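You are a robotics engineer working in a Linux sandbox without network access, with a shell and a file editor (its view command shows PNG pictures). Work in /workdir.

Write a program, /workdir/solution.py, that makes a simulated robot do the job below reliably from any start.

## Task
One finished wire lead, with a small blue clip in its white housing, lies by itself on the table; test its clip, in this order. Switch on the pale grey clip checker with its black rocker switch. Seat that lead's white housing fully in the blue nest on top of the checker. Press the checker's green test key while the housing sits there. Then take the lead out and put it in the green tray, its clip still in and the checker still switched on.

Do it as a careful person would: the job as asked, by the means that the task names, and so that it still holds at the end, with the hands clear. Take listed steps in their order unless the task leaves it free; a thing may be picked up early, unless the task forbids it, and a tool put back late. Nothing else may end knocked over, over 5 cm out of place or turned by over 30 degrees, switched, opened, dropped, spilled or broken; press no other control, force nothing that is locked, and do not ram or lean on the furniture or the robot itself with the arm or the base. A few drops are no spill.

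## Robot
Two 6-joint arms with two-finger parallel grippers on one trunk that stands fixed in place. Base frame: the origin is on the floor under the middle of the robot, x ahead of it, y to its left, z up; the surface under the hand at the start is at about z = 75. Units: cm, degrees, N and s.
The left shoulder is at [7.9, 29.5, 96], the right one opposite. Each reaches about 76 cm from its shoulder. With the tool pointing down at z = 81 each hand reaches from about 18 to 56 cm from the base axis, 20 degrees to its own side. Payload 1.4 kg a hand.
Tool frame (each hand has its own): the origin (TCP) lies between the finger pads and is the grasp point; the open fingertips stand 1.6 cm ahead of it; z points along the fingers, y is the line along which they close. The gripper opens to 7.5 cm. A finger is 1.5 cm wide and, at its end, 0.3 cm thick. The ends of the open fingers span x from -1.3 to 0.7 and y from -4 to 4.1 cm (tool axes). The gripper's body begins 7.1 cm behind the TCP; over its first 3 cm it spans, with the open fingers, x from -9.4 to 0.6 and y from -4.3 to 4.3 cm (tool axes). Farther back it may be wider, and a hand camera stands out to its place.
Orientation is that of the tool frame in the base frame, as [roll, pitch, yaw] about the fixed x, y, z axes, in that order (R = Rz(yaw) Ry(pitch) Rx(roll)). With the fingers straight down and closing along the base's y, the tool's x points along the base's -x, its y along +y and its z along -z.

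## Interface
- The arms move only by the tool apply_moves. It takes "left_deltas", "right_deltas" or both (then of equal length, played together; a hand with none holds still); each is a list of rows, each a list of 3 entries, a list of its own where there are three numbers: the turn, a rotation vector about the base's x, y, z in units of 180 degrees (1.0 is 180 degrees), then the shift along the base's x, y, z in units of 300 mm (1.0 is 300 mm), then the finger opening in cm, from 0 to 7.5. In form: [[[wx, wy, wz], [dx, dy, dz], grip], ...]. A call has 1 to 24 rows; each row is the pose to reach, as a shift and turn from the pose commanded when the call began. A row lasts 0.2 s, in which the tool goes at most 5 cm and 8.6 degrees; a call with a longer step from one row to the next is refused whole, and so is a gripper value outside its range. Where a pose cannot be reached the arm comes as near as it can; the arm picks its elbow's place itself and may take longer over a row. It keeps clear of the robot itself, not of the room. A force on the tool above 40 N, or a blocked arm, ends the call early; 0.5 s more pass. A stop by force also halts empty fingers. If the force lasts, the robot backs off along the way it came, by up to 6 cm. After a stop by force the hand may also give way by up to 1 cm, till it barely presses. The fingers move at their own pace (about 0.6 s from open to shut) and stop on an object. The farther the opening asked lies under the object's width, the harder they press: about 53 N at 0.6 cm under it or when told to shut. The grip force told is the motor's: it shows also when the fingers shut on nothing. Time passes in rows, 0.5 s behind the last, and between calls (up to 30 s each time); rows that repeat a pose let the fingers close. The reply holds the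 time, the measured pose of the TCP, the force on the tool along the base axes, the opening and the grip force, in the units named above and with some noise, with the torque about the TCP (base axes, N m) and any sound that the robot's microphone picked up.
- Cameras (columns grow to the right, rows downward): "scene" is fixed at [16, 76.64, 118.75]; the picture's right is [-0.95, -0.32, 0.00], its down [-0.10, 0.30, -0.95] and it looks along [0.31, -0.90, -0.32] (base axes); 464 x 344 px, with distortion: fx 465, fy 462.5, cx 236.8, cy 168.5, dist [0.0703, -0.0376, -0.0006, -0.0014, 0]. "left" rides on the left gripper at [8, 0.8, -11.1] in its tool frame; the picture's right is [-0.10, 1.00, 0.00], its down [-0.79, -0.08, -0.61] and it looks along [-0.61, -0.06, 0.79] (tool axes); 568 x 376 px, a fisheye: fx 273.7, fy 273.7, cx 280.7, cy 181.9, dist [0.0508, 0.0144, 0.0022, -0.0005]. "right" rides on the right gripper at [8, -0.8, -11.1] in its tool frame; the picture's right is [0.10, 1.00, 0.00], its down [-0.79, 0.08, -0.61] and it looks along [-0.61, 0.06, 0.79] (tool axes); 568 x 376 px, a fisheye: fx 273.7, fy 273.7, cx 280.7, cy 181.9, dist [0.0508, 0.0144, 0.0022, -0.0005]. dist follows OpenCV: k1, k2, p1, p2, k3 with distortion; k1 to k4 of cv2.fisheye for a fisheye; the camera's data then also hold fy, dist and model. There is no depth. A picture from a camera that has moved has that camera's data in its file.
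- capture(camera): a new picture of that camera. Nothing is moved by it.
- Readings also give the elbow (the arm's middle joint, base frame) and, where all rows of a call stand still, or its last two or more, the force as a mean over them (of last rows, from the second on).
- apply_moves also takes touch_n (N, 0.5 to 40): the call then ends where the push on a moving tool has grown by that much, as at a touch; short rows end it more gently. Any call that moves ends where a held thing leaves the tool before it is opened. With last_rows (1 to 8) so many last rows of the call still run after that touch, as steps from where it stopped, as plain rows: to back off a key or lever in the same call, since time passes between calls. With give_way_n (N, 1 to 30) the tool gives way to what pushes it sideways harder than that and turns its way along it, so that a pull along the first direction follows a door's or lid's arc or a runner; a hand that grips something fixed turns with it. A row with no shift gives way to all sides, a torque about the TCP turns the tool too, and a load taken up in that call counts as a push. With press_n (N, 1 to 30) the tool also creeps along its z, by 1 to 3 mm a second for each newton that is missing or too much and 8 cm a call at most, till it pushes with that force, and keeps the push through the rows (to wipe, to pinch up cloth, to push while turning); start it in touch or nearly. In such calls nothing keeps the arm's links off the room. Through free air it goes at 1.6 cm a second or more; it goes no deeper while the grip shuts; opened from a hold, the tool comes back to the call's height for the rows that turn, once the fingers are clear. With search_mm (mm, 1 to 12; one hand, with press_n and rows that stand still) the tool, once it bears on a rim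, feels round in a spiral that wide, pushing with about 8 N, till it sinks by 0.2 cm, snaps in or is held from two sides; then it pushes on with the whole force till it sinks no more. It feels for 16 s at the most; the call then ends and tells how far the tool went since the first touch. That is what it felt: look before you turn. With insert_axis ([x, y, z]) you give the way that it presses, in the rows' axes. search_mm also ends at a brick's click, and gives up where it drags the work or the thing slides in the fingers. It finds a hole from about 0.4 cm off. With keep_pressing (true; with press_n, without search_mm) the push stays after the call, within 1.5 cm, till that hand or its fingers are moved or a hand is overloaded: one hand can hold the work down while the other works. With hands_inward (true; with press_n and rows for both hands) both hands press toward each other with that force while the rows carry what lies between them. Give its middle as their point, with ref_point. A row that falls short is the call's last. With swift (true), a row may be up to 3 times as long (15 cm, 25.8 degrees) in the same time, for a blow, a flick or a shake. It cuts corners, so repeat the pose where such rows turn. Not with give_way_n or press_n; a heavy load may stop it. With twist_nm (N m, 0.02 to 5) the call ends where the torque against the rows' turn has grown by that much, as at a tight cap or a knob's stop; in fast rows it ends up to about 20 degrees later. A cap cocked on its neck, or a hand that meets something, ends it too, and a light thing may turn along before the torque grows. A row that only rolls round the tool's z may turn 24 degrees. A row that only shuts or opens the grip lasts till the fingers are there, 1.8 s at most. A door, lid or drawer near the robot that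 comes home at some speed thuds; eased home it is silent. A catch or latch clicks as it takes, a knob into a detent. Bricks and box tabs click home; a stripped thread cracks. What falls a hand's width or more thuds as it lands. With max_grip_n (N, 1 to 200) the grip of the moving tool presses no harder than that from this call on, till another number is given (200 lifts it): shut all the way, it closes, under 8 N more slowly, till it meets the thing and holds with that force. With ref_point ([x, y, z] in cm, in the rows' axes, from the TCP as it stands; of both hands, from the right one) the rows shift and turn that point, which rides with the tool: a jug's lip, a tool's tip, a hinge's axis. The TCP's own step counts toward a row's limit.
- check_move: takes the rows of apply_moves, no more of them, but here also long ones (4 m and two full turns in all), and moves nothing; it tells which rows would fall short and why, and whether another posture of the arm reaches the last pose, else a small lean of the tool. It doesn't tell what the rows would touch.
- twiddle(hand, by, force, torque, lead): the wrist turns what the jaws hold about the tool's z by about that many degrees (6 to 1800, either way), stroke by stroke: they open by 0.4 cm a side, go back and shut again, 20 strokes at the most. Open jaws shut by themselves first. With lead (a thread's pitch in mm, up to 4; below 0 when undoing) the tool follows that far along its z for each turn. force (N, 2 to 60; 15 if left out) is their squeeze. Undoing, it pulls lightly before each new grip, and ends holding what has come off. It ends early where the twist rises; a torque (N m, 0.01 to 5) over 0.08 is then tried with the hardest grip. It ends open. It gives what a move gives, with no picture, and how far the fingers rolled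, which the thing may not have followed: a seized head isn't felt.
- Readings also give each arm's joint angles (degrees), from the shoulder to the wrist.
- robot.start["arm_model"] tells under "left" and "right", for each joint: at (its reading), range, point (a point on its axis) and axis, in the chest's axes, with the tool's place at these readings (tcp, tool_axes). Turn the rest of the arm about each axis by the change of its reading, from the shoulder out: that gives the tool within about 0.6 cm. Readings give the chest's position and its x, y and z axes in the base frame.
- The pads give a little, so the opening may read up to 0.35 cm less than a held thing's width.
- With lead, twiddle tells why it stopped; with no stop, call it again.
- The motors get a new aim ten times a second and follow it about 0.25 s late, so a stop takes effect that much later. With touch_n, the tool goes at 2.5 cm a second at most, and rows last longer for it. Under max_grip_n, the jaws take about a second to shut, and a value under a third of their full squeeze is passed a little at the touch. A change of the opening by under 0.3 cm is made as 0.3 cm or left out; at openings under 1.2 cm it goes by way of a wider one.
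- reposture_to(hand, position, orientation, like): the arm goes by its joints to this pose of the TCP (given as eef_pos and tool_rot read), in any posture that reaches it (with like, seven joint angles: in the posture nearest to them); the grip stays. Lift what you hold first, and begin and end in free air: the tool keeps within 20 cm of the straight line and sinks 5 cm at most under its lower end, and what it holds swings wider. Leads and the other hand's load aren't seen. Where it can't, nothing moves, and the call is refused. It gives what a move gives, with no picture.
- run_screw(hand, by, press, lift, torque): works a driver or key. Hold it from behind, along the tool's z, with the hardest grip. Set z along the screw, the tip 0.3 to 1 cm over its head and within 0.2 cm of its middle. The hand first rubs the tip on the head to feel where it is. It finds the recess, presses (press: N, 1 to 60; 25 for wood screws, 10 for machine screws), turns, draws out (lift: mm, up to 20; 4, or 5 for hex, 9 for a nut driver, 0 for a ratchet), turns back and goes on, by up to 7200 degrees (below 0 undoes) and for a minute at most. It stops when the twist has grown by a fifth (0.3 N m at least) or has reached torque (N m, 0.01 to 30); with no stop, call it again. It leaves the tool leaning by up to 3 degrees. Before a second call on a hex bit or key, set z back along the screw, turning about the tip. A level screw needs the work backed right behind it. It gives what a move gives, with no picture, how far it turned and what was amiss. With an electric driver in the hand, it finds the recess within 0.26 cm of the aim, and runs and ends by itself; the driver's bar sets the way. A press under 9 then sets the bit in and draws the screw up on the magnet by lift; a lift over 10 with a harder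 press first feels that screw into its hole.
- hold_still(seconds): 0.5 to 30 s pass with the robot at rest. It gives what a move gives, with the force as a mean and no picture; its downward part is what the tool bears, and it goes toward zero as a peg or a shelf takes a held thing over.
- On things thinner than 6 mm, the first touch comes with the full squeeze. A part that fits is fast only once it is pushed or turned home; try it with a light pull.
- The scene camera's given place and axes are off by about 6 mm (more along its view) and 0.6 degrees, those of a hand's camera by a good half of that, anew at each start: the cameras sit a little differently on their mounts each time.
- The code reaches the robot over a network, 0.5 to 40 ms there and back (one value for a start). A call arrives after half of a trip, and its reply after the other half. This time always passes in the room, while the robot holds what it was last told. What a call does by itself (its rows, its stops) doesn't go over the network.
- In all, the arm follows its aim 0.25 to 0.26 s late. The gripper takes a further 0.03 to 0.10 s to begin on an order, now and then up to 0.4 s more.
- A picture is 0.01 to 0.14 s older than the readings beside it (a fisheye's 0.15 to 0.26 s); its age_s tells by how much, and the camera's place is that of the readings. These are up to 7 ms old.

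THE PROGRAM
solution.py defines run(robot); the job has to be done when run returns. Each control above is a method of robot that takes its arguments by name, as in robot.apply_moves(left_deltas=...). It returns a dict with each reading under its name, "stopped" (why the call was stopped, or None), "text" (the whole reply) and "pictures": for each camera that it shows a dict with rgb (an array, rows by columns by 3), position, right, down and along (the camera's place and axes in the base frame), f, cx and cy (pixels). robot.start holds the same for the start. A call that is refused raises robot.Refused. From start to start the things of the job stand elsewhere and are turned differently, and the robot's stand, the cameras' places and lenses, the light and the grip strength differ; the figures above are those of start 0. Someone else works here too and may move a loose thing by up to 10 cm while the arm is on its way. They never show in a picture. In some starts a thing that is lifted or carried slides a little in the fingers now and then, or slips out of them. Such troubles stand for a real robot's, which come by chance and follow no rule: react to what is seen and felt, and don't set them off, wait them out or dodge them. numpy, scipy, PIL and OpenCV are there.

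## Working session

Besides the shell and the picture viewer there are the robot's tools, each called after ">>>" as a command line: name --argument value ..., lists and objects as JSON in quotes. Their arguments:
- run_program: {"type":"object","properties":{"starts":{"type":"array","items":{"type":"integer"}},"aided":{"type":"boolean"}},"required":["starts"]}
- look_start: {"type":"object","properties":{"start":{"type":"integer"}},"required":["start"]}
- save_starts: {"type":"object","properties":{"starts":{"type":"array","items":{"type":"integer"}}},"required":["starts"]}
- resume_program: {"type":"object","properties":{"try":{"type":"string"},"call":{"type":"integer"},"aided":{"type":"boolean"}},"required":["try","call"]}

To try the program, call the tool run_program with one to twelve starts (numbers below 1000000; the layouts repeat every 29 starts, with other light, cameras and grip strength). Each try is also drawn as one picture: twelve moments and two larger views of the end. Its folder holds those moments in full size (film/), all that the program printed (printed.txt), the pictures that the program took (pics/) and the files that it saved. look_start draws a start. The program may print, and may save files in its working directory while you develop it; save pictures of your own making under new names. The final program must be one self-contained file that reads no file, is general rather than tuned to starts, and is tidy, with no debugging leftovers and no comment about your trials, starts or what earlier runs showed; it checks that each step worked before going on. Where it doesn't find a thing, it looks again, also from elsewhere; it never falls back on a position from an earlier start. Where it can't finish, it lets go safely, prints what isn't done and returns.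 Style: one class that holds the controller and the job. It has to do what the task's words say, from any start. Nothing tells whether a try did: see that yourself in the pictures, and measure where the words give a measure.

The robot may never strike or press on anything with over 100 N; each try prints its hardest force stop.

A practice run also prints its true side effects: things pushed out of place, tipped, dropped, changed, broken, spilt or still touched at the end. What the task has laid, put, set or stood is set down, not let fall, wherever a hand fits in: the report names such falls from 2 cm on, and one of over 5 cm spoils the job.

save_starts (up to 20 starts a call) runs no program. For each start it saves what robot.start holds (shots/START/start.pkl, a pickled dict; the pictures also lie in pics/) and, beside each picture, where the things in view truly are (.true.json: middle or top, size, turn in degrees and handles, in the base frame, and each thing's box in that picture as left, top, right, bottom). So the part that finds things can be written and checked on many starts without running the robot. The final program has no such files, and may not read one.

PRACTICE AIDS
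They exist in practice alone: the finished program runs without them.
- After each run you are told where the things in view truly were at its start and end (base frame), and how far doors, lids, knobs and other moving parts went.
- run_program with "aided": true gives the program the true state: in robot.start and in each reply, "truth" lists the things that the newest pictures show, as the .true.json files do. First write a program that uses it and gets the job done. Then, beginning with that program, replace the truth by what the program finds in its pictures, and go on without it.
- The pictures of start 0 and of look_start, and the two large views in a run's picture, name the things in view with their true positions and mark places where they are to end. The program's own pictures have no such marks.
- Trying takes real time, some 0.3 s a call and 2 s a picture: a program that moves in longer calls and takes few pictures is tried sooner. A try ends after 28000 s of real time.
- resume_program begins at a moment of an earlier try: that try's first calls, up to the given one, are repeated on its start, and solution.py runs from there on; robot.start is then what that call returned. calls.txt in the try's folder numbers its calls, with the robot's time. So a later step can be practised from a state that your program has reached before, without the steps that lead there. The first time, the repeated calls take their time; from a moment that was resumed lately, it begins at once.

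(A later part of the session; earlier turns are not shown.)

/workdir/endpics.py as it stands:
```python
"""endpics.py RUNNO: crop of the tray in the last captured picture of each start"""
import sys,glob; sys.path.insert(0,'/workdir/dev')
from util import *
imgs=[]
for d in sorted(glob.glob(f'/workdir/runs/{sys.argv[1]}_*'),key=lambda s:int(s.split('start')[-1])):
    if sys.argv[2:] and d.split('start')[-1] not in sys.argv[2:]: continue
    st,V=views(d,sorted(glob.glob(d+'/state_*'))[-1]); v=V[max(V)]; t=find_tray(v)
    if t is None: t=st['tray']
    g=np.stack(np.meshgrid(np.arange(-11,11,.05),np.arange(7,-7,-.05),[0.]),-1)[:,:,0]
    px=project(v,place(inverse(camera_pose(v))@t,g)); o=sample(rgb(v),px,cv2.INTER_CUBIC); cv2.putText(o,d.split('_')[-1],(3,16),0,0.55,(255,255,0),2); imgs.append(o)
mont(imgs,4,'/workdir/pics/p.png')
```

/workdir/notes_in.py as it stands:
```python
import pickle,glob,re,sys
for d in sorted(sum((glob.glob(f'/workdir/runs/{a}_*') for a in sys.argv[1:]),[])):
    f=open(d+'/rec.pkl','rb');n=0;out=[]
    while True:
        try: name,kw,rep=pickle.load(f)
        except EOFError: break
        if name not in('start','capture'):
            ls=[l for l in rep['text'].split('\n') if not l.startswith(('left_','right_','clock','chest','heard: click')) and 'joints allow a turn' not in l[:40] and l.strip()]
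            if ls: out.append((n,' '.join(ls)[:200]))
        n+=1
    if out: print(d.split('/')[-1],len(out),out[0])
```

>>> run_program --starts '[2,7,1,4,6,8,5,3,9,21,24]' --aided true

```text
start 2: the program ran to its end; ended at 692 s after 345 calls; force stops 0; side effects: none; picture: runs/026_start2/film.png
truly, at the start (base frame, cm): checker power switch middle [58.8, 0.3, 79.1], turned to -12.0 degrees (shut -12.0, open 12.0); finished wire lead middle [39.2, -8.0, 75.4], turned -90.0 degrees; checker nest top [62.7, -0.3, 79.4], turned -90.0 degrees; checker test key middle [58.8, -3.5, 79.4], slid to -0.0 (shut 0.0, open 0.3); pass tray middle [47.1, 14.4, 76.3], turned 27.0 degrees; rework tray middle [50.3, -7.7, 76.3], turned -90.0 degrees; parts scale tare button middle [48.9, -31.4, 76.9], slid to -0.0 (shut 0.0, open 0.2); flexible wire lead middle [57.5, 31.0, 78.3], turned 122.0 degrees; parts scale middle [57.5, -25.9, 75.9], turned -90.0 degrees; flexible wire lead middle [60.1, 31.0, 77.5], turned 135.0 degrees; banded lead hank middle [61.1, 34.2, 76.9], turned -90.0 degrees; clip checker middle [61.5, -3.5, 77.8], turned -90.0 degrees; flexible wire lead middle [54.1, 43.6, 75.4], turned 80.0 degrees
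truly, at the end (base frame, cm): checker power switch middle [58.8, 0.3, 79.1], turned to 12.0 degrees (shut -12.0, open 12.0); finished wire lead middle [42.2, 10.5, 75.9], turned -54.0 degrees; checker nest top [62.7, -0.3, 79.4], turned -90.0 degrees; checker test key middle [58.8, -3.5, 79.4], slid to -0.0 (shut 0.0, open 0.3); pass tray middle [47.1, 14.4, 76.3], turned 27.0 degrees; parts scale tare button middle [48.9, -31.4, 76.9], slid to -0.0 (shut 0.0, open 0.2); flexible wire lead middle [57.5, 31.0, 78.3], turned 122.0 degrees; parts scale middle [57.5, -25.9, 75.9], turned -90.0 degrees; banded lead hank middle [61.1, 34.2, 76.9], turned -90.0 degrees; flexible wire lead middle [54.1, 43.6, 75.4], turned 80.0 degrees; flexible wire lead middle [60.1, 31.0, 77.5], turned 135.0 degrees; rework tray middle [50.3, -7.7, 76.3], turned -90.0 degrees; retainer clip middle [57.4, 48.2, 75.2], turned 170.0 degrees; retainer clip middle [58.8, 47.4, 76.0], turned 62.0 degrees; retainer clip middle [58.3, 48.7, 76.2], turned -78.0 degrees; retainer clip middle [57.5, 50.4, 76.2], turned 101.0 degrees
truly, parts that move: checker power switch turns from -12 (shut) to 12 (open) degrees: -12 at the start, -12 to 12 on the way, 12 at the end; checker test key slides from 0 (shut) to 3 (open) mm: -0 at the start, -0 to 3 on the way, -0 at the end; parts scale tare button slides from 0 (shut) to 2 (open) mm: -0 at the start, -0 to -0 on the way, -0 at the end

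start 7: the program ran to its end; ended at 282 s after 155 calls; force stops 0; side effects: none; picture: runs/026_start7/film.png
truly, at the start (base frame, cm): checker power switch middle [58.8, 0.3, 79.1], turned to -12.0 degrees (shut -12.0, open 12.0); finished wire lead middle [39.2, -8.0, 75.4], turned -90.0 degrees; checker nest top [62.7, -0.3, 79.4], turned -90.0 degrees; checker test key middle [58.8, -3.5, 79.4], slid to -0.0 (shut 0.0, open 0.3); pass tray middle [37.7, 15.7, 76.3], turned -110.0 degrees; rework tray middle [50.3, -7.7, 76.3], turned -90.0 degrees; flexible wire lead middle [57.5, 31.0, 78.3], turned 122.0 degrees; flexible wire lead middle [60.1, 31.0, 77.5], turned 135.0 degrees; clip checker middle [61.5, -3.5, 77.8], turned -90.0 degrees; banded lead hank middle [61.1, 34.2, 76.9], turned -90.0 degrees; parts scale tare button middle [48.9, -31.4, 76.9], slid to -0.0 (shut 0.0, open 0.2); parts scale middle [57.5, -25.9, 75.9], turned -90.0 degrees
truly, at the end (base frame, cm): checker power switch middle [58.8, 0.3, 79.1], turned to 12.0 degrees (shut -12.0, open 12.0); finished wire lead middle [62.7, -0.3, 80.6], turned -90.0 degrees; checker nest top [62.7, -0.3, 79.4], turned -90.0 degrees; checker test key middle [58.8, -3.5, 79.4], slid to -0.0 (shut 0.0, open 0.3); pass tray middle [37.7, 15.7, 76.3], turned -110.0 degrees; clip checker middle [61.5, -3.5, 77.8], turned -90.0 degrees; rework tray middle [50.3, -7.7, 76.3], turned -90.0 degrees; flexible wire lead middle [67.8, -1.2, 75.4], turned -178.0 degrees; flexible wire lead middle [69.1, -1.8, 75.4], turned 179.0 degrees; flexible wire lead middle [70.4, -2.4, 75.4], turned 177.0 degrees; flexible wire lead middle [71.7, -3.0, 75.4], turned 175.0 degrees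; flexible wire lead middle [73.1, -1.2, 75.4], turned 173.0 degrees; parts scale middle [57.5, -25.9, 75.9], turned -90.0 degrees; insulating tape roll middle [80.0, -4.0, 76.3], turned -90.0 degrees; insulating tape roll middle [80.5, -10.7, 76.3], turned -90.0 degrees; parts scale tare button middle [48.9, -31.4, 76.9], slid to -0.0 (shut 0.0, open 0.2)
truly, parts that move: checker power switch turns from -12 (shut) to 12 (open) degrees: -12 at the start, -12 to 12 on the way, 12 at the end; checker test key slides from 0 (shut) to 3 (open) mm: -0 at the start, -0 to 3 on the way, -0 at the end; parts scale tare button slides from 0 (shut) to 2 (open) mm: -0 at the start, -0 to -0 on the way, -0 at the end

start 1: the program ran to its end; ended at 905 s after 428 calls; force stops 0; side effects: none; picture: runs/026_start1/film.png
truly, at the start (base frame, cm): checker power switch middle [53.8, -4.7, 79.1], turned to -12.0 degrees (shut -12.0, open 12.0); finished wire lead middle [34.2, -13.0, 75.4], turned -90.0 degrees; checker nest top [57.7, -5.3, 79.4], turned -90.0 degrees; checker test key middle [53.8, -8.5, 79.4], slid to -0.0 (shut 0.0, open 0.3); pass tray middle [56.1, 10.9, 76.3], turned 156.0 degrees; rework tray middle [45.3, -12.7, 76.3], turned -90.0 degrees; flexible wire lead middle [52.5, 26.0, 78.3], turned 122.0 degrees; parts scale tare button middle [43.9, -36.4, 76.9], slid to -0.0 (shut 0.0, open 0.2); clip checker middle [56.5, -8.5, 77.8], turned -90.0 degrees; flexible wire lead middle [55.1, 26.0, 77.5], turned 135.0 degrees; banded lead hank middle [56.1, 29.2, 76.9], turned -90.0 degrees; parts scale middle [52.5, -30.9, 75.9], turned -90.0 degrees; flexible wire lead middle [49.1, 38.7, 75.4], turned 80.0 degrees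; flexible wire lead middle [62.8, -6.2, 75.5], turned -178.0 degrees; flexible wire lead middle [64.1, -6.8, 75.4], turned 179.0 degrees; flexible wire lead middle [65.4, -7.4, 75.4], turned 177.0 degrees
truly, at the end (base frame, cm): checker power switch middle [53.9, -5.0, 79.1], turned to 12.0 degrees (shut -12.0, open 12.0); finished wire lead middle [60.6, -4.4, 79.5], turned -148.0 degrees; checker nest top [57.8, -5.6, 79.4], turned -91.0 degrees; checker test key middle [53.8, -8.7, 79.4], slid to -0.0 (shut 0.0, open 0.3); pass tray middle [56.1, 10.9, 76.3], turned 156.0 degrees; parts scale tare button middle [43.9, -36.4, 76.9], slid to -0.0 (shut 0.0, open 0.2); flexible wire lead middle [49.1, 38.7, 75.4], turned 80.0 degrees; flexible wire lead middle [52.5, 26.0, 78.3], turned 122.0 degrees; banded lead hank middle [56.1, 29.2, 76.9], turned -90.0 degrees; parts scale middle [52.5, -30.9, 75.9], turned -90.0 degrees; flexible wire lead middle [55.1, 26.0, 77.5], turned 135.0 degrees; rework tray middle [45.3, -12.7, 76.3], turned -90.0 degrees; retainer clip middle [52.4, 43.2, 75.2], turned 170.0 degrees; retainer clip middle [53.3, 43.7, 76.2], turned -78.0 degrees; retainer clip middle [53.8, 42.4, 76.0], turned 62.0 degrees; retainer clip middle [52.5, 45.4, 76.2], turned 101.0 degrees
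truly, parts that move: checker power switch turns from -12 (shut) to 12 (open) degrees: -12 at the start, -12 to 12 on the way, 12 at the end; checker test key slides from 0 (shut) to 3 (open) mm: -0 at the start, -0 to 3 on the way, -0 at the end; parts scale tare button slides from 0 (shut) to 2 (open) mm: -0 at the start, -0 to -0 on the way, -0 at the end

start 4: the program ran to its end; ended at 242 s after 120 calls; force stops 0; side effects: none; picture: runs/026_start4/film.png
truly, at the start (base frame, cm): checker power switch middle [58.8, 0.3, 79.1], turned to -12.0 degrees (shut -12.0, open 12.0); finished wire lead middle [39.2, -8.0, 75.4], turned -90.0 degrees; checker nest top [62.7, -0.3, 79.4], turned -90.0 degrees; checker test key middle [58.8, -3.5, 79.4], slid to -0.0 (shut 0.0, open 0.3); pass tray middle [40.7, 18.4, 76.3], turned -15.0 degrees; rework tray middle [50.3, -7.7, 76.3], turned -90.0 degrees; flexible wire lead middle [57.5, 31.0, 78.3], turned 122.0 degrees; flexible wire lead middle [60.1, 31.0, 77.5], turned 135.0 degrees; banded lead hank middle [61.1, 34.2, 76.9], turned -90.0 degrees; parts scale tare button middle [48.9, -31.4, 76.9], slid to -0.0 (shut 0.0, open 0.2); clip checker middle [61.5, -3.5, 77.8], turned -90.0 degrees; flexible wire lead middle [54.1, 43.6, 75.4], turned 80.0 degrees; parts scale middle [57.5, -25.9, 75.9], turned -90.0 degrees
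truly, at the end (base frame, cm): checker power switch middle [58.8, 0.3, 79.1], turned to 12.0 degrees (shut -12.0, open 12.0); finished wire lead middle [62.7, -0.3, 80.6], turned -88.0 degrees; checker nest top [62.7, -0.3, 79.4], turned -90.0 degrees; checker test key middle [58.8, -3.5, 79.4], slid to -0.0 (shut 0.0, open 0.3); pass tray middle [40.7, 18.4, 76.3], turned -15.0 degrees; clip checker middle [61.5, -3.5, 77.8], turned -90.0 degrees; rework tray middle [50.3, -7.7, 76.3], turned -90.0 degrees; flexible wire lead middle [67.8, -1.2, 75.4], turned -178.0 degrees; flexible wire lead middle [69.1, -1.8, 75.4], turned 179.0 degrees; flexible wire lead middle [70.4, -2.4, 75.4], turned 177.0 degrees; flexible wire lead middle [71.7, -3.0, 75.4], turned 175.0 degrees; flexible wire lead middle [73.1, -1.2, 75.4], turned 173.0 degrees; parts scale middle [57.5, -25.9, 75.9], turned -90.0 degrees; insulating tape roll middle [80.0, -4.0, 76.3], turned -90.0 degrees; insulating tape roll middle [80.5, -10.7, 76.3], turned -90.0 degrees; parts scale tare button middle [48.9, -31.4, 76.9], slid to -0.0 (shut 0.0, open 0.2)
truly, parts that move: checker power switch turns from -12 (shut) to 12 (open) degrees: -12 at the start, -12 to 12 on the way, 12 at the end; checker test key slides from 0 (shut) to 3 (open) mm: -0 at the start, -0 to 3 on the way, -0 at the end; parts scale tare button slides from 0 (shut) to 2 (open) mm: -0 at the start, -0 to -0 on the way, -0 at the end

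start 6: the program ran to its end; ended at 559 s after 269 calls; force stops 0; side effects: none; picture: runs/026_start6/film.png
truly, at the start (base frame, cm): checker power switch middle [58.8, 0.3, 79.1], turned to -12.0 degrees (shut -12.0, open 12.0); finished wire lead middle [39.2, -8.0, 75.4], turned -90.0 degrees; checker nest top [62.7, -0.3, 79.4], turned -90.0 degrees; checker test key middle [58.8, -3.5, 79.4], slid to -0.0 (shut 0.0, open 0.3); pass tray middle [38.1, 11.1, 76.3], turned 103.0 degrees; rework tray middle [50.3, -7.7, 76.3], turned -90.0 degrees; flexible wire lead middle [57.5, 31.0, 78.3], turned 122.0 degrees; parts scale tare button middle [48.9, -31.4, 76.9], slid to -0.0 (shut 0.0, open 0.2); clip checker middle [61.5, -3.5, 77.8], turned -90.0 degrees; flexible wire lead middle [60.1, 31.0, 77.5], turned 135.0 degrees; banded lead hank middle [61.1, 34.2, 76.9], turned -90.0 degrees; parts scale middle [57.5, -25.9, 75.9], turned -90.0 degrees
truly, at the end (base frame, cm): checker power switch middle [58.8, 0.3, 79.1], turned to 12.0 degrees (shut -12.0, open 12.0); finished wire lead middle [62.7, -0.3, 80.6], turned -92.0 degrees; checker nest top [62.7, -0.3, 79.4], turned -90.0 degrees; checker test key middle [58.8, -3.5, 79.4], slid to -0.0 (shut 0.0, open 0.3); pass tray middle [38.1, 11.1, 76.3], turned 103.0 degrees; clip checker middle [61.5, -3.5, 77.8], turned -90.0 degrees; rework tray middle [50.3, -7.7, 76.3], turned -90.0 degrees; flexible wire lead middle [67.8, -1.2, 75.4], turned -178.0 degrees; flexible wire lead middle [69.1, -1.8, 75.4], turned 179.0 degrees; flexible wire lead middle [70.4, -2.4, 75.4], turned 177.0 degrees; flexible wire lead middle [71.7, -3.0, 75.4], turned 175.0 degrees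; flexible wire lead middle [73.1, -1.2, 75.4], turned 173.0 degrees; parts scale middle [57.5, -25.9, 75.9], turned -90.0 degrees; insulating tape roll middle [80.0, -4.0, 76.3], turned -90.0 degrees; insulating tape roll middle [80.5, -10.7, 76.3], turned -90.0 degrees; parts scale tare button middle [48.9, -31.4, 76.9], slid to -0.0 (shut 0.0, open 0.2)
truly, parts that move: checker power switch turns from -12 (shut) to 12 (open) degrees: -12 at the start, -12 to 12 on the way, 12 at the end; checker test key slides from 0 (shut) to 3 (open) mm: -0 at the start, -0 to 3 on the way, -0 at the end; parts scale tare button slides from 0 (shut) to 2 (open) mm: -0 at the start, -0 to -0 on the way, -0 at the end

start 8: the program ran to its end; ended at 216 s after 98 calls; force stops 0; side effects: none; picture: runs/026_start8/film.png
truly, at the start (base frame, cm): checker power switch middle [58.8, 5.3, 79.1], turned to -12.0 degrees (shut -12.0, open 12.0); finished wire lead middle [39.2, -3.0, 75.4], turned -90.0 degrees; checker nest top [62.7, 4.7, 79.4], turned -90.0 degrees; checker test key middle [58.8, 1.5, 79.4], slid to -0.0 (shut 0.0, open 0.3); pass tray middle [49.8, 17.6, 76.3], turned -168.0 degrees; rework tray middle [50.3, -2.7, 76.3], turned -90.0 degrees; parts scale tare button middle [48.9, -26.4, 76.9], slid to -0.0 (shut 0.0, open 0.2); parts scale middle [57.5, -20.9, 75.9], turned -90.0 degrees; flexible wire lead middle [57.5, 36.0, 78.3], turned 122.0 degrees; clip checker middle [61.5, 1.5, 77.8], turned -90.0 degrees; flexible wire lead middle [60.1, 36.0, 77.5], turned 135.0 degrees; banded lead hank middle [61.1, 39.2, 76.9], turned -90.0 degrees
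truly, at the end (base frame, cm): checker power switch middle [58.8, 5.3, 79.1], turned to 12.0 degrees (shut -12.0, open 12.0); finished wire lead middle [62.7, 4.7, 80.6], turned -90.0 degrees; checker nest top [62.7, 4.7, 79.4], turned -90.0 degrees; checker test key middle [58.8, 1.5, 79.4], slid to -0.0 (shut 0.0, open 0.3); pass tray middle [49.8, 17.6, 76.3], turned -168.0 degrees; clip checker middle [61.5, 1.5, 77.8], turned -90.0 degrees; rework tray middle [50.3, -2.7, 76.3], turned -90.0 degrees; flexible wire lead middle [67.8, 3.8, 75.4], turned -178.0 degrees; flexible wire lead middle [69.1, 3.2, 75.4], turned 179.0 degrees; flexible wire lead middle [70.4, 2.6, 75.4], turned 177.0 degrees; flexible wire lead middle [71.7, 2.0, 75.4], turned 175.0 degrees; flexible wire lead middle [73.1, 3.8, 75.4], turned 173.0 degrees; parts scale middle [57.5, -20.9, 75.9], turned -90.0 degrees; insulating tape roll middle [80.0, 1.0, 76.3], turned -90.0 degrees; insulating tape roll middle [80.5, -5.7, 76.3], turned -90.0 degrees; parts scale tare button middle [48.9, -26.4, 76.9], slid to -0.0 (shut 0.0, open 0.2)
truly, parts that move: checker power switch turns from -12 (shut) to 12 (open) degrees: -12 at the start, -12 to 12 on the way, 12 at the end; checker test key slides from 0 (shut) to 3 (open) mm: -0 at the start, -0 to 3 on the way, -0 at the end; parts scale tare button slides from 0 (shut) to 2 (open) mm: -0 at the start, -0 to -0 on the way, -0 at the end

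start 5: the program ran to its end; ended at 400 s after 219 calls; force stops 0; side effects: none; picture: runs/026_start5/film.png
truly, at the start (base frame, cm): checker power switch middle [63.8, 0.3, 79.1], turned to -12.0 degrees (shut -12.0, open 12.0); finished wire lead middle [44.2, -8.0, 75.4], turned -90.0 degrees; checker nest top [67.7, -0.3, 79.4], turned -90.0 degrees; checker test key middle [63.8, -3.5, 79.4], slid to -0.0 (shut 0.0, open 0.3); pass tray middle [56.6, 15.0, 76.3], turned 127.0 degrees; rework tray middle [55.3, -7.7, 76.3], turned -90.0 degrees; parts scale tare button middle [53.9, -31.4, 76.9], slid to -0.0 (shut 0.0, open 0.2); parts scale middle [62.5, -25.9, 75.9], turned -90.0 degrees; clip checker middle [66.5, -3.5, 77.8], turned -90.0 degrees; flexible wire lead middle [62.5, 30.9, 78.3], turned 122.0 degrees; banded lead hank middle [66.1, 34.2, 76.9], turned -90.0 degrees; flexible wire lead middle [65.1, 31.0, 77.5], turned 135.0 degrees
truly, at the end (base frame, cm): checker power switch middle [63.8, 0.3, 79.1], turned to 12.0 degrees (shut -12.0, open 12.0); finished wire lead middle [67.7, -0.3, 80.6], turned -91.0 degrees; checker nest top [67.7, -0.3, 79.4], turned -90.0 degrees; checker test key middle [63.8, -3.5, 79.4], slid to -0.0 (shut 0.0, open 0.3); pass tray middle [56.6, 15.0, 76.3], turned 127.0 degrees; retainer clip middle [67.8, -0.3, 81.5], turned -91.0 degrees; clip checker middle [66.5, -3.5, 77.8], turned -90.0 degrees; rework tray middle [55.3, -7.7, 76.3], turned -90.0 degrees; flexible wire lead middle [72.8, -1.2, 75.4], turned -178.0 degrees; flexible wire lead middle [74.1, -1.8, 75.4], turned 179.0 degrees; flexible wire lead middle [75.4, -2.4, 75.4], turned 177.0 degrees; flexible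 wire lead middle [76.7, -3.0, 75.4], turned 175.0 degrees; flexible wire lead middle [78.1, -1.2, 75.4], turned 173.0 degrees; parts scale middle [62.5, -25.9, 75.9], turned -90.0 degrees; insulating tape roll middle [85.0, -4.0, 76.3], turned -90.0 degrees; insulating tape roll middle [85.5, -10.7, 76.3], turned -90.0 degrees
truly, parts that move: checker power switch turns from -12 (shut) to 12 (open) degrees: -12 at the start, -12 to 12 on the way, 12 at the end; checker test key slides from 0 (shut) to 3 (open) mm: -0 at the start, -0 to 3 on the way, -0 at the end; parts scale tare button slides from 0 (shut) to 2 (open) mm: -0 at the start, -0 to -0 on the way, -0 at the end

start 3: the program ran to its end; ended at 445 s after 238 calls; force stops 0; side effects: none; picture: runs/026_start3/film.png
truly, at the start (base frame, cm): checker power switch middle [63.8, -4.7, 79.1], turned to -12.0 degrees (shut -12.0, open 12.0); finished wire lead middle [44.2, -13.0, 75.4], turned -90.0 degrees; checker nest top [67.7, -5.3, 79.4], turned -90.0 degrees; checker test key middle [63.8, -8.5, 79.4], slid to -0.0 (shut 0.0, open 0.3); pass tray middle [67.6, 10.5, 76.4], turned -66.0 degrees; rework tray middle [55.3, -12.7, 76.3], turned -90.0 degrees; flexible wire lead middle [62.5, 25.9, 78.3], turned 122.0 degrees; parts scale tare button middle [53.9, -36.4, 76.9], slid to -0.0 (shut 0.0, open 0.2); banded lead hank middle [66.1, 29.2, 76.9], turned -90.0 degrees; flexible wire lead middle [65.1, 26.0, 77.5], turned 135.0 degrees; flexible wire lead middle [59.1, 38.6, 75.4], turned 80.0 degrees; parts scale middle [62.5, -30.9, 75.9], turned -90.0 degrees
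truly, at the end (base frame, cm): checker power switch middle [63.8, -4.8, 79.1], turned to 12.0 degrees (shut -12.0, open 12.0); finished wire lead middle [67.7, -5.3, 80.6], turned -90.0 degrees; checker nest top [67.7, -5.3, 79.4], turned -90.0 degrees; checker test key middle [63.8, -8.5, 79.4], slid to -0.0 (shut 0.0, open 0.3); pass tray middle [67.6, 10.5, 76.4], turned -66.0 degrees; retainer clip middle [67.8, -5.3, 81.5], turned -90.0 degrees; clip checker middle [66.5, -8.5, 77.8], turned -90.0 degrees; rework tray middle [55.3, -12.7, 76.3], turned -90.0 degrees; flexible wire lead middle [72.8, -6.2, 75.4], turned -178.0 degrees; flexible wire lead middle [74.1, -6.8, 75.5], turned 179.0 degrees; flexible wire lead middle [75.4, -7.4, 75.4], turned 177.0 degrees; flexible wire lead middle [76.7, -8.0, 75.4], turned 175.0 degrees; flexible wire lead middle [78.0, -6.2, 75.4], turned 173.0 degrees; parts scale middle [62.5, -30.9, 75.9], turned -90.0 degrees; insulating tape roll middle [85.0, -9.0, 76.3], turned -90.0 degrees; insulating tape roll middle [85.5, -15.7, 76.3], turned -90.0 degrees
truly, parts that move: checker power switch turns from -12 (shut) to 12 (open) degrees: -12 at the start, -12 to 12 on the way, 12 at the end; checker test key slides from 0 (shut) to 3 (open) mm: -0 at the start, -0 to 3 on the way, -0 at the end; parts scale tare button slides from 0 (shut) to 2 (open) mm: -0 at the start, -0 to -0 on the way, -0 at the end

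start 9: the program ran to its end; ended at 226 s after 104 calls; force stops 0; side effects: none; picture: runs/026_start9/film.png
truly, at the start (base frame, cm): checker power switch middle [58.8, 0.3, 79.1], turned to -12.0 degrees (shut -12.0, open 12.0); finished wire lead middle [39.2, -8.0, 75.4], turned -90.0 degrees; checker nest top [62.7, -0.3, 79.4], turned -90.0 degrees; checker test key middle [58.8, -3.5, 79.4], slid to -0.0 (shut 0.0, open 0.3); pass tray middle [52.6, 9.2, 76.3], turned 176.0 degrees; rework tray middle [50.3, -7.7, 76.3], turned -90.0 degrees; parts scale tare button middle [48.9, -31.4, 76.9], slid to -0.0 (shut 0.0, open 0.2); parts scale middle [57.5, -25.9, 75.9], turned -90.0 degrees; flexible wire lead middle [57.5, 31.0, 78.3], turned 122.0 degrees; clip checker middle [61.5, -3.5, 77.8], turned -90.0 degrees; flexible wire lead middle [60.1, 31.0, 77.5], turned 135.0 degrees; banded lead hank middle [61.1, 34.2, 76.9], turned -90.0 degrees; flexible wire lead middle [54.1, 43.6, 75.4], turned 80.0 degrees
truly, at the end (base frame, cm): checker power switch middle [58.8, 0.3, 79.1], turned to 12.0 degrees (shut -12.0, open 12.0); finished wire lead middle [62.7, -0.3, 80.6], turned -90.0 degrees; checker nest top [62.7, -0.3, 79.4], turned -90.0 degrees; checker test key middle [58.8, -3.5, 79.4], slid to -0.0 (shut 0.0, open 0.3); pass tray middle [52.6, 9.2, 76.3], turned 176.0 degrees; clip checker middle [61.5, -3.5, 77.8], turned -90.0 degrees; rework tray middle [50.3, -7.7, 76.3], turned -90.0 degrees; flexible wire lead middle [67.8, -1.2, 75.4], turned -178.0 degrees; flexible wire lead middle [69.1, -1.8, 75.4], turned 179.0 degrees; flexible wire lead middle [70.4, -2.4, 75.4], turned 177.0 degrees; flexible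 wire lead middle [71.7, -3.0, 75.4], turned 175.0 degrees; flexible wire lead middle [73.1, -1.2, 75.4], turned 173.0 degrees; parts scale middle [57.5, -25.9, 75.9], turned -90.0 degrees; insulating tape roll middle [80.0, -4.0, 76.3], turned -90.0 degrees; insulating tape roll middle [80.5, -10.7, 76.3], turned -90.0 degrees; parts scale tare button middle [48.9, -31.4, 76.9], slid to -0.0 (shut 0.0, open 0.2)
truly, parts that move: checker power switch turns from -12 (shut) to 12 (open) degrees: -12 at the start, -12 to 12 on the way, 12 at the end; checker test key slides from 0 (shut) to 3 (open) mm: -0 at the start, -0 to 3 on the way, -0 at the end; parts scale tare button slides from 0 (shut) to 2 (open) mm: -0 at the start, -0 to -0 on the way, -0 at the end

start 21: the program ran to its end; ended at 284 s after 138 calls; force stops 0; side effects: none; picture: runs/026_start21/film.png
truly, at the start (base frame, cm): checker power switch middle [58.8, -4.7, 79.1], turned to -12.0 degrees (shut -12.0, open 12.0); finished wire lead middle [39.2, -13.0, 75.4], turned -90.0 degrees; checker nest top [62.7, -5.3, 79.4], turned -90.0 degrees; checker test key middle [58.8, -8.5, 79.4], slid to -0.0 (shut 0.0, open 0.3); pass tray middle [63.5, 7.2, 76.4], turned -167.0 degrees; rework tray middle [50.3, -12.7, 76.3], turned -90.0 degrees; parts scale tare button middle [48.9, -36.4, 76.9], slid to -0.0 (shut 0.0, open 0.2); clip checker middle [61.5, -8.5, 77.8], turned -90.0 degrees; parts scale middle [57.5, -30.9, 75.9], turned -90.0 degrees; flexible wire lead middle [57.5, 26.0, 78.3], turned 122.0 degrees; flexible wire lead middle [60.1, 26.0, 77.5], turned 135.0 degrees; banded lead hank middle [61.1, 29.2, 76.9], turned -90.0 degrees; flexible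 wire lead middle [67.8, -6.2, 75.4], turned -178.0 degrees
truly, at the end (base frame, cm): checker power switch middle [58.8, -4.7, 79.1], turned to 12.0 degrees (shut -12.0, open 12.0); finished wire lead middle [57.6, 6.9, 76.0], turned 96.0 degrees; checker nest top [62.7, -5.3, 79.4], turned -90.0 degrees; checker test key middle [58.8, -8.5, 79.4], slid to -0.0 (shut 0.0, open 0.3); pass tray middle [63.5, 7.2, 76.4], turned -167.0 degrees; parts scale tare button middle [48.9, -36.4, 76.9], slid to -0.0 (shut 0.0, open 0.2); flexible wire lead middle [54.1, 38.6, 75.4], turned 80.0 degrees; flexible wire lead middle [57.5, 26.0, 78.3], turned 122.0 degrees; banded lead hank middle [61.1, 29.2, 76.9], turned -90.0 degrees; parts scale middle [57.5, -30.9, 75.9], turned -90.0 degrees; rework tray middle [50.3, -12.7, 76.3], turned -90.0 degrees; flexible wire lead middle [60.1, 26.0, 77.5], turned 135.0 degrees; retainer clip middle [57.4, 43.2, 75.2], turned 170.0 degrees; retainer clip middle [57.5, 45.4, 76.2], turned 101.0 degrees; retainer clip middle [58.3, 43.7, 76.2], turned -78.0 degrees; retainer clip middle [58.8, 42.4, 76.0], turned 62.0 degrees
truly, parts that move: checker power switch turns from -12 (shut) to 12 (open) degrees: -12 at the start, -12 to 12 on the way, 12 at the end; checker test key slides from 0 (shut) to 3 (open) mm: -0 at the start, -0 to 3 on the way, -0 at the end; parts scale tare button slides from 0 (shut) to 2 (open) mm: -0 at the start, -0 to -0 on the way, -0 at the end

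start 24: the program ran to its end; ended at 304 s after 150 calls; force stops 0; side effects: none; picture: runs/026_start24/film.png
truly, at the start (base frame, cm): checker power switch middle [63.8, 0.3, 79.1], turned to -12.0 degrees (shut -12.0, open 12.0); finished wire lead middle [44.2, -8.0, 75.4], turned -90.0 degrees; checker nest top [67.7, -0.3, 79.4], turned -90.0 degrees; checker test key middle [63.8, -3.5, 79.4], slid to -0.0 (shut 0.0, open 0.3); pass tray middle [59.3, 13.6, 76.3], turned -155.0 degrees; rework tray middle [55.3, -7.7, 76.3], turned -90.0 degrees; parts scale tare button middle [53.9, -31.4, 76.9], slid to -0.0 (shut 0.0, open 0.2); parts scale middle [62.5, -25.9, 75.9], turned -90.0 degrees; clip checker middle [66.5, -3.5, 77.8], turned -90.0 degrees
truly, at the end (base frame, cm): checker power switch middle [63.8, 0.3, 79.1], turned to 12.0 degrees (shut -12.0, open 12.0); finished wire lead middle [53.6, 12.1, 76.0], turned 109.0 degrees; checker nest top [67.7, -0.3, 79.4], turned -90.0 degrees; checker test key middle [63.8, -3.5, 79.4], slid to -0.0 (shut 0.0, open 0.3); pass tray middle [59.2, 13.5, 76.3], turned -154.0 degrees; parts scale tare button middle [53.9, -31.4, 76.9], slid to -0.0 (shut 0.0, open 0.2); flexible wire lead middle [62.5, 30.9, 78.3], turned 122.0 degrees; flexible wire lead middle [59.1, 43.6, 75.4], turned 80.0 degrees; banded lead hank middle [66.1, 34.2, 76.9], turned -90.0 degrees; parts scale middle [62.5, -25.9, 75.9], turned -90.0 degrees; rework tray middle [55.3, -7.7, 76.3], turned -90.0 degrees; flexible wire lead middle [65.1, 31.0, 77.5], turned 135.0 degrees
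truly, parts that move: checker power switch turns from -12 (shut) to 12 (open) degrees: -12 at the start, -12 to 12 on the way, 12 at the end; checker test key slides from 0 (shut) to 3 (open) mm: -0 at the start, -0 to 3 on the way, -0 at the end; parts scale tare button slides from 0 (shut) to 2 (open) mm: -0 at the start, -0 to -0 on the way, -0 at the end
```

```bash
cd /workdir; for s in 2 1 6 8 9 7 5 3; do echo "== $s"; grep -v -E "^\[[^]]*\]   (checker|settled|calibrated|held|laying|found|pushed|meeting|picking|grasped)|WITHDRAW" runs/026_start$s/log.txt | cut -c1-130 | head -50; done
```

```text
== 2
[38 107s f19] SURVEY set() ([39.2, -8.0, 75.4], -90.0, 90, None)
[49 126s f22] SWITCH_ON {'power'} ([39.2, -8.0, 75.4], -90.0, 90, None)
[62 145s f26] PICK_UP {'power'} ([39.0, -8.1, 83.0], -90.0, 89, None)
INJ sight_held slip
Trouble: the housing slipped out of the fingers
[78 182s f27] RESET_AIM {'power'} ([37.6, 4.9, 75.7], -171.0, 91, None)
[79 183s f27] RESET_AIM {'power'} ([37.6, 4.9, 75.7], -171.0, 91, None)
[85 195s f27] SET_ASIDE {'power'} ([37.6, 4.9, 75.7], -171.0, 91, None)
[100 221s f35] PICK_UP {'power'} ([37.5, 5.0, 83.5], -171.0, 89, None)
[114 248s f37] HAND_OVER {'power'} ([43.1, 1.1, 91.0], -52.0, 21, None)
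[124 271s f41] LIFT_OUT {'power'} ([62.6, -0.6, 83.8], -135.0, 1, None)
Trouble: the housing did not enter the nest
[128 279s f41] RESET_AIM {'power'} ([29.1, -31.3, 96.5], -118.0, 60, None)
[129 280s f41] RESET_AIM {'power'} ([29.2, -31.4, 96.5], -118.0, 60, None)
[142 300s f45] LIFT_OUT {'power'} ([62.3, -0.5, 83.7], 180.0, 4, None)
Trouble: the housing did not enter the nest
[146 309s f45] RESET_AIM {'power'} ([28.9, -31.4, 96.8], -180.0, 62, None)
[147 310s f45] RESET_AIM {'power'} ([28.9, -31.4, 96.8], -180.0, 62, None)
[153 322s f45] SET_ASIDE {'power'} ([31.8, -14.9, 75.6], -102.0, 85, None)
[191 432s f64] SURVEY {'power'} ([31.8, -14.9, 75.6], -102.0, 85, None)
[209 465s f72] PICK_UP {'power'} ([31.7, -14.9, 83.4], -99.0, 85, None)
[217 480s f72] SET_ASIDE {'power'} ([38.2, -7.7, 75.6], 24.0, 87, None)
[243 518s f88] PICK_UP {'power'} ([37.6, -7.4, 83.2], 34.0, 87, None)
[250 530s f88] SET_ASIDE {'power'} ([38.4, -9.2, 75.6], -82.0, 83, None)
[263 548s f92] PICK_UP {'power'} ([38.3, -9.2, 83.3], -82.0, 82, None)
[277 573s f94] HAND_OVER {'power'} ([37.1, 0.5, 90.9], -160.0, 14, None)
[296 608s f98] LIFT_OUT {'power'} ([62.6, -0.2, 82.8], -90.0, 3, None)
Trouble: the housing did not enter the nest
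[300 617s f98] RESET_AIM {'power'} ([27.3, 32.4, 96.9], -89.0, 61, None)
[301 618s f98] RESET_AIM {'power'} ([27.3, 32.4, 96.9], -89.0, 61, None)
[311 638s f102] SEAT {'power'} ([62.7, -0.3, 80.6], -90.0, 0, None)
[321 651s f105] TEST {'power', 'pass'} ([62.7, -0.3, 80.6], -90.0, 0, None)
[331 664s f107] LIFT_OUT {'power', 'pass'} ([62.6, -0.2, 82.5], -90.0, 0, None)
[333 667s f109] TAKE_OUT {'power'} ([57.9, 0.0, 85.3], -90.0, 0, None)
[344 688s f112] PUT_IN_TRAY {'power'} ([42.2, 10.5, 75.9], -54.0, 95, None)
[345 692s f112] END True
real time 1603
== 1
[38 108s f18] SURVEY set() ([34.2, -13.0, 75.4], -90.0, 90, None)
[48 124s f21] SWITCH_ON {'power'} ([34.2, -13.0, 75.4], -90.0, 90, None)
[61 144s f25] PICK_UP {'power'} ([34.1, -13.0, 83.2], -88.0, 90, None)
INJ pick_up turned
Trouble: the fingers missed the housing
[84 190s f27] RESET_AIM {'power'} ([26.7, -32.1, 96.8], -90.0, 80, None)
[85 190s f27] RESET_AIM {'power'} ([26.6, -32.2, 96.8], -90.0, 80, None)
Trouble: the fingers missed the housing
[104 233s f29] RESET_AIM {'power'} ([26.8, -32.1, 96.9], -91.0, 81, None)
[105 233s f29] RESET_AIM {'power'} ([26.8, -32.1, 96.9], -91.0, 81, None)
Trouble: the fingers missed the housing
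[121 273s f31] RESET_AIM {'power'} ([26.8, -32.2, 97.1], -90.0, 81, None)
[122 274s f31] RESET_AIM {'power'} ([26.8, -32.1, 97.0], -91.0, 81, None)
[128 286s f31] SET_ASIDE {'power'} ([33.7, -13.9, 75.9], -92.0, 110, None)
[166 391s f43] SURVEY {'power'} ([33.7, -13.9, 75.9], -92.0, 110, None)
[180 414s f47] PICK_UP {'power'} ([33.6, -13.7, 83.9], -95.0, 107, None)
[196 440s f49] HAND_OVER {'power'} ([41.9, -0.9, 90.9], -146.0, 37, None)
[208 464s f53] LIFT_OUT {'power'} ([57.6, -4.2, 84.0], -64.0, 18, None)
Trouble: the housing did not enter the nest
[212 473s f53] RESET_AIM {'power'} ([27.1, 31.6, 97.5], -70.0, 42, None)
[213 473s f53] RESET_AIM {'power'} ([27.1, 31.6, 97.5], -70.0, 42, None)
[222 491s f57] LIFT_OUT {'power'} ([57.4, -4.1, 84.0], -66.0, 18, None)
Trouble: the housing did not enter the nest
[226 500s f57] RESET_AIM {'power'} ([26.9, 31.6, 97.4], -76.0, 42, None)
[227 501s f57] RESET_AIM {'power'} ([26.9, 31.6, 97.4], -77.0, 42, None)
[237 519s f61] LIFT_OUT {'power'} ([57.6, -3.9, 83.9], -79.0, 18, None)
Trouble: the housing did not enter the nest
[241 528s f61] RESET_AIM {'power'} ([26.9, 31.5, 97.6], -83.0, 41, None)
[242 529s f61] RESET_AIM {'power'} ([26.9, 31.5, 97.6], -83.0, 41, None)
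[249 544s f61] SET_ASIDE {'power'} ([33.7, -10.6, 75.8], 108.0, 69, None)
[286 648s f73] SURVEY {'power'} ([33.7, -10.6, 75.8], 108.0, 69, None)
[297 667s f82] PICK_UP {'power'} ([33.5, -10.6, 83.6], 107.0, 69, None)
[313 694s f84] HAND_OVER {'power'} ([41.6, -0.9, 90.6], 11.0, 7, None)
[321 715s f84] SET_ASIDE {'power'} ([33.8, -13.9, 75.8], -94.0, 115, None)
[336 741s f89] PICK_UP {'power'} ([33.6, -13.8, 83.7], -93.0, 115, None)
[356 769s f91] HAND_OVER {'power'} ([42.1, -0.8, 90.9], -169.0, 44, None)
[366 791s f95] LIFT_OUT {'power'} ([58.7, -3.6, 83.8], -89.0, 25, None)
Trouble: the housing did not enter the nest
[370 800s f95] RESET_AIM {'power'} ([27.9, 31.7, 95.6], -90.0, 35, None)
[371 801s f95] RESET_AIM {'power'} ([27.9, 31.7, 95.6], -90.0, 35, None)
[381 821s f99] SEAT {'power'} ([60.6, -4.4, 79.5], -148.0, 88, None)
Trouble: the housing is no longer in the nest
[406 856s f106] RESET_AIM {'no clip', 'power'} ([60.6, -4.4, 79.5], -148.0, 88, None)
[407 857s f106] RESET_AIM {'no clip', 'power'} ([60.6, -4.4, 79.5], -148.0, 88, None)
Trouble: the lead is not to be seen
[427 904s f114] RESET_AIM {'no clip', 'power'} ([60.6, -4.4, 79.5], -148.0, 88, None)
[428 905s f114] RESET_AIM {'no clip', 'power'} ([60.6, -4.4, 79.5], -148.0, 88, None)
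Not done: seat the housing; get a pass from the test key; put the lead in the green tray
[428 905s f114] END False
real time 1738
== 6
[37 105s f18] SURVEY set() ([39.2, -8.0, 75.4], -90.0, 90, None)
[47 122s f21] SWITCH_ON {'power'} ([39.2, -8.0, 75.4], -90.0, 90, None)
[61 142s f25] PICK_UP {'power'} ([39.0, -8.1, 83.2], -89.0, 89, None)
INJ pick_up turned
[76 170s f27] HAND_OVER {'power'} ([41.3, 0.2, 100.8], -173.0, 35, None)
[87 194s f31] LIFT_OUT {'power'} ([62.5, -0.2, 83.6], -90.0, 14, None)
Trouble: the housing did not enter the nest
[91 203s f31] RESET_AIM {'power'} ([26.3, 32.1, 96.9], -90.0, 73, None)
[92 204s f31] RESET_AIM {'power'} ([26.3, 32.1, 96.9], -90.0, 73, None)
[103 223s f35] LIFT_OUT {'power'} ([62.5, -0.2, 83.5], -90.0, 14, None)
Trouble: the housing did not enter the nest
[107 232s f35] RESET_AIM {'power'} ([26.3, 32.1, 97.0], -90.0, 73, None)
[108 232s f35] RESET_AIM {'power'} ([26.3, 32.1, 97.0], -90.0, 73, None)
[124 255s f39] LIFT_OUT {'power'} ([62.7, -0.3, 83.8], -90.0, 14, None)
Trouble: the housing did not enter the nest
[128 264s f39] RESET_AIM {'power'} ([26.4, 32.1, 96.9], -90.0, 73, None)
[129 265s f39] RESET_AIM {'power'} ([26.4, 32.1, 96.9], -90.0, 73, None)
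[136 281s f39] SET_ASIDE {'power'} ([38.8, -5.5, 75.5], 107.0, 95, None)
[173 388s f55] SURVEY {'power'} ([38.8, -5.5, 75.5], 107.0, 95, None)
[198 421s f68] PICK_UP {'power'} ([39.1, -5.4, 83.3], 108.0, 94, None)
[212 447s f70] HAND_OVER {'power'} ([41.2, 0.0, 90.7], 11.0, 24, None)
[220 468s f70] SET_ASIDE {'power'} ([38.4, -6.0, 75.4], -62.0, 88, None)
[233 493s f74] PICK_UP {'power'} ([38.3, -6.1, 83.2], -60.0, 88, None)
[246 518s f76] HAND_OVER {'power'} ([41.4, -0.1, 90.6], -169.0, 19, None)
[257 544s f80] SEAT {'power'} ([62.7, -0.3, 80.6], -92.0, 0, None)
[269 559s f83] TEST {'power', 'pass'} ([62.7, -0.3, 80.6], -92.0, 0, None)
INJ test stop
[269 559s f83] END False
real time 1005
== 8
[42 118s f23] SURVEY set() ([39.2, -3.0, 75.4], -90.0, 90, None)
[52 135s f26] SWITCH_ON {'power'} ([39.2, -3.0, 75.4], -90.0, 90, None)
[64 154s f30] PICK_UP {'power'} ([38.9, -3.2, 83.0], -89.0, 89, None)
INJ pick_up turned
[77 178s f32] HAND_OVER {'power'} ([41.7, 1.2, 90.6], -167.0, 27, None)
INJ hand_over norock
[88 203s f36] SEAT {'power'} ([62.7, 4.7, 80.6], -90.0, 4, None)
[98 216s f39] TEST {'pass', 'power'} ([62.7, 4.7, 80.6], -90.0, 4, None)
INJ test stop
[98 216s f39] END False
real time 383
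== 9
[38 107s f18] SURVEY set() ([39.2, -8.0, 75.4], -90.0, 90, None)
[48 124s f21] SWITCH_ON {'power'} ([39.2, -8.0, 75.4], -90.0, 90, None)
INJ switch_on short
Trouble: the arm fell short
[54 140s f21] RESET_AIM {'power'} ([39.2, -8.0, 75.4], -90.0, 90, None)
[55 140s f21] RESET_AIM {'power'} ([39.2, -8.0, 75.4], -90.0, 90, None)
[68 159s f25] PICK_UP {'power'} ([38.9, -8.1, 83.1], -90.0, 89, None)
[82 186s f27] HAND_OVER {'power'} ([41.9, 0.6, 100.6], -160.0, 59, None)
[94 212s f31] SEAT {'power'} ([62.7, -0.3, 80.6], -90.0, 0, None)
[104 226s f34] TEST {'pass', 'power'} ([62.7, -0.3, 80.6], -90.0, 0, None)
INJ test stop
[104 226s f34] END False
real time 383
== 7
[37 103s f18] SURVEY set() ([39.2, -8.0, 75.4], -90.0, 90, None)
[47 120s f21] SWITCH_ON {'power'} ([39.2, -8.0, 75.4], -90.0, 90, None)
[59 138s f25] PICK_UP {'power'} ([39.1, -8.0, 83.1], -89.0, 89, None)
INJ pick_up turned
[74 164s f27] HAND_OVER {'power'} ([41.7, -0.2, 90.7], -169.0, 25, None)
[86 190s f31] SEAT {'power'} ([62.7, -0.3, 80.6], -90.0, 5, None)
[125 235s f39] LIFT_OUT {'no clip', 'power'} ([62.7, -0.2, 82.5], -90.0, 4, None)
[127 237s f41] TAKE_OUT {'no clip', 'power'} ([57.9, -0.1, 85.2], -90.0, 4, None)
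Trouble: the pass lamp stays dark
[130 245s f41] RESET_AIM {'no clip', 'power'} ([26.7, 32.0, 96.3], -88.0, 62, None)
[131 245s f41] RESET_AIM {'no clip', 'power'} ([26.7, 32.0, 96.3], -88.0, 62, None)
[142 266s f45] SEAT {'no clip', 'power'} ([62.7, -0.3, 80.6], -90.0, 4, None)
[155 282s f48] TEST {'power', 'pass'} ([62.7, -0.3, 80.6], -90.0, 4, None)
INJ test stop
[155 282s f48] END False
real time 542
== 5
[38 102s f23] SURVEY set() ([44.2, -8.0, 75.4], -90.0, 90, None)
[49 119s f26] SWITCH_ON {'power'} ([44.2, -8.0, 75.4], -90.0, 90, None)
[70 153s f31] PICK_UP {'power'} ([44.0, -7.9, 82.9], -90.0, 89, None)
[84 179s f33] HAND_OVER {'power'} ([40.5, 0.9, 90.8], -12.0, 40, None)
INJ hand_over flip
[92 198s f33] SET_ASIDE {'power'} ([38.4, -13.8, 75.4], 4.0, 90, None)
[123 240s f47] PICK_UP {'power'} ([38.1, -13.6, 82.8], 3.0, 89, None)
[137 267s f49] HAND_OVER {'power'} ([40.6, 0.9, 90.9], 169.0, 41, None)
[145 286s f49] SET_ASIDE {'power'} ([35.3, -13.5, 75.4], 166.0, 90, None)
[175 326s f56] PICK_UP {'power'} ([35.2, -13.5, 82.9], 165.0, 90, None)
[191 355s f58] HAND_OVER {'power'} ([40.7, 0.9, 90.6], -12.0, 41, None)
[208 386s f62] SEAT {'power'} ([67.7, -0.3, 80.6], -91.0, 0, None)
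[219 400s f65] TEST {'pass', 'power'} ([67.7, -0.3, 80.6], -91.0, 0, None)
INJ test stop
[219 400s f65] END False
real time 848
== 3
[38 104s f16] SURVEY set() ([44.2, -13.0, 75.4], -90.0, 90, None)
[48 121s f19] SWITCH_ON {'power'} ([44.2, -13.0, 75.4], -90.0, 90, None)
[71 156s f24] PICK_UP {'power'} ([43.9, -13.0, 83.3], -89.0, 89, None)
[85 181s f26] HAND_OVER {'power'} ([42.7, 0.4, 91.1], -11.0, 19, None)
INJ hand_over flip
[92 200s f26] SET_ASIDE {'power'} ([36.7, -19.2, 75.4], -19.0, 89, None)
[117 244s f44] PICK_UP {'power'} ([35.5, -19.7, 83.4], -24.0, 90, None)
[123 255s f44] SET_ASIDE {'power'} ([39.7, -19.9, 75.4], 9.0, 90, None)
[151 294s f57] PICK_UP {'power'} ([39.5, -19.6, 83.2], 8.0, 90, None)
[165 321s f59] HAND_OVER {'power'} ([42.7, 0.3, 90.8], 170.0, 20, None)
[172 340s f59] SET_ASIDE {'power'} ([36.7, -19.3, 75.4], 173.0, 89, None)
[196 375s f65] PICK_UP {'power'} ([36.4, -19.1, 82.9], 172.0, 89, None)
[210 401s f67] HAND_OVER {'power'} ([42.7, 0.3, 91.0], -11.0, 20, None)
[228 432s f71] SEAT {'power'} ([67.7, -5.3, 80.6], -90.0, 0, None)
[238 445s f74] TEST {'power', 'pass'} ([67.7, -5.3, 80.6], -90.0, 0, None)
INJ test stop
[238 445s f74] END False
real time 974
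```

```bash
cd /workdir && python3 endpics.py 026 21 24 2 && grep -E "laying|found|pushed" runs/026_start21/log.txt | tail -8 | cut -c1-150 && python3 notes_in.py 026 | cut -c1-200 | head
```

```text
[95 200s f34]   laying left 55.0 [-6.78  1.58  0.35] [172.4  54.6 156.8]
[109 225s f39]   found green tray [62.68  7.53 76.58] [ 0.  0. 13.]
[109 225s f39]   laying right 65.0 [-6.91 -1.84  0.4 ] [ 168.7   64.5 -178.5]
[109 225s f39]   laying left 14.0 [-6.21  0.96 -0.21] [ 14.9  -1.4 171.2]
[128 264s f42]   found green tray [62.28  7.18 76.13] [ 0.   0.  12.8]
[128 264s f42]   laying left 15.0 [-6.19  0.95 -0.24] [ 14.9  -1.4 171.2]
[132 272s f43]   pushed [55.06  6.88 75.86] [-5.8, 3.0, 3.7]
[137 280s f44]   found lead in the green tray [62.37  7.11 76.23] [ 0.   0.  12.7]
026_start2 1 (70, 'heard: thud')
026_start9 1 (50, "right hand out of reach, approached as far as the arm can: row 12 (row 12: the arm would meet the robot's body; short by 0.3 cm and 0.0 degrees)")
```

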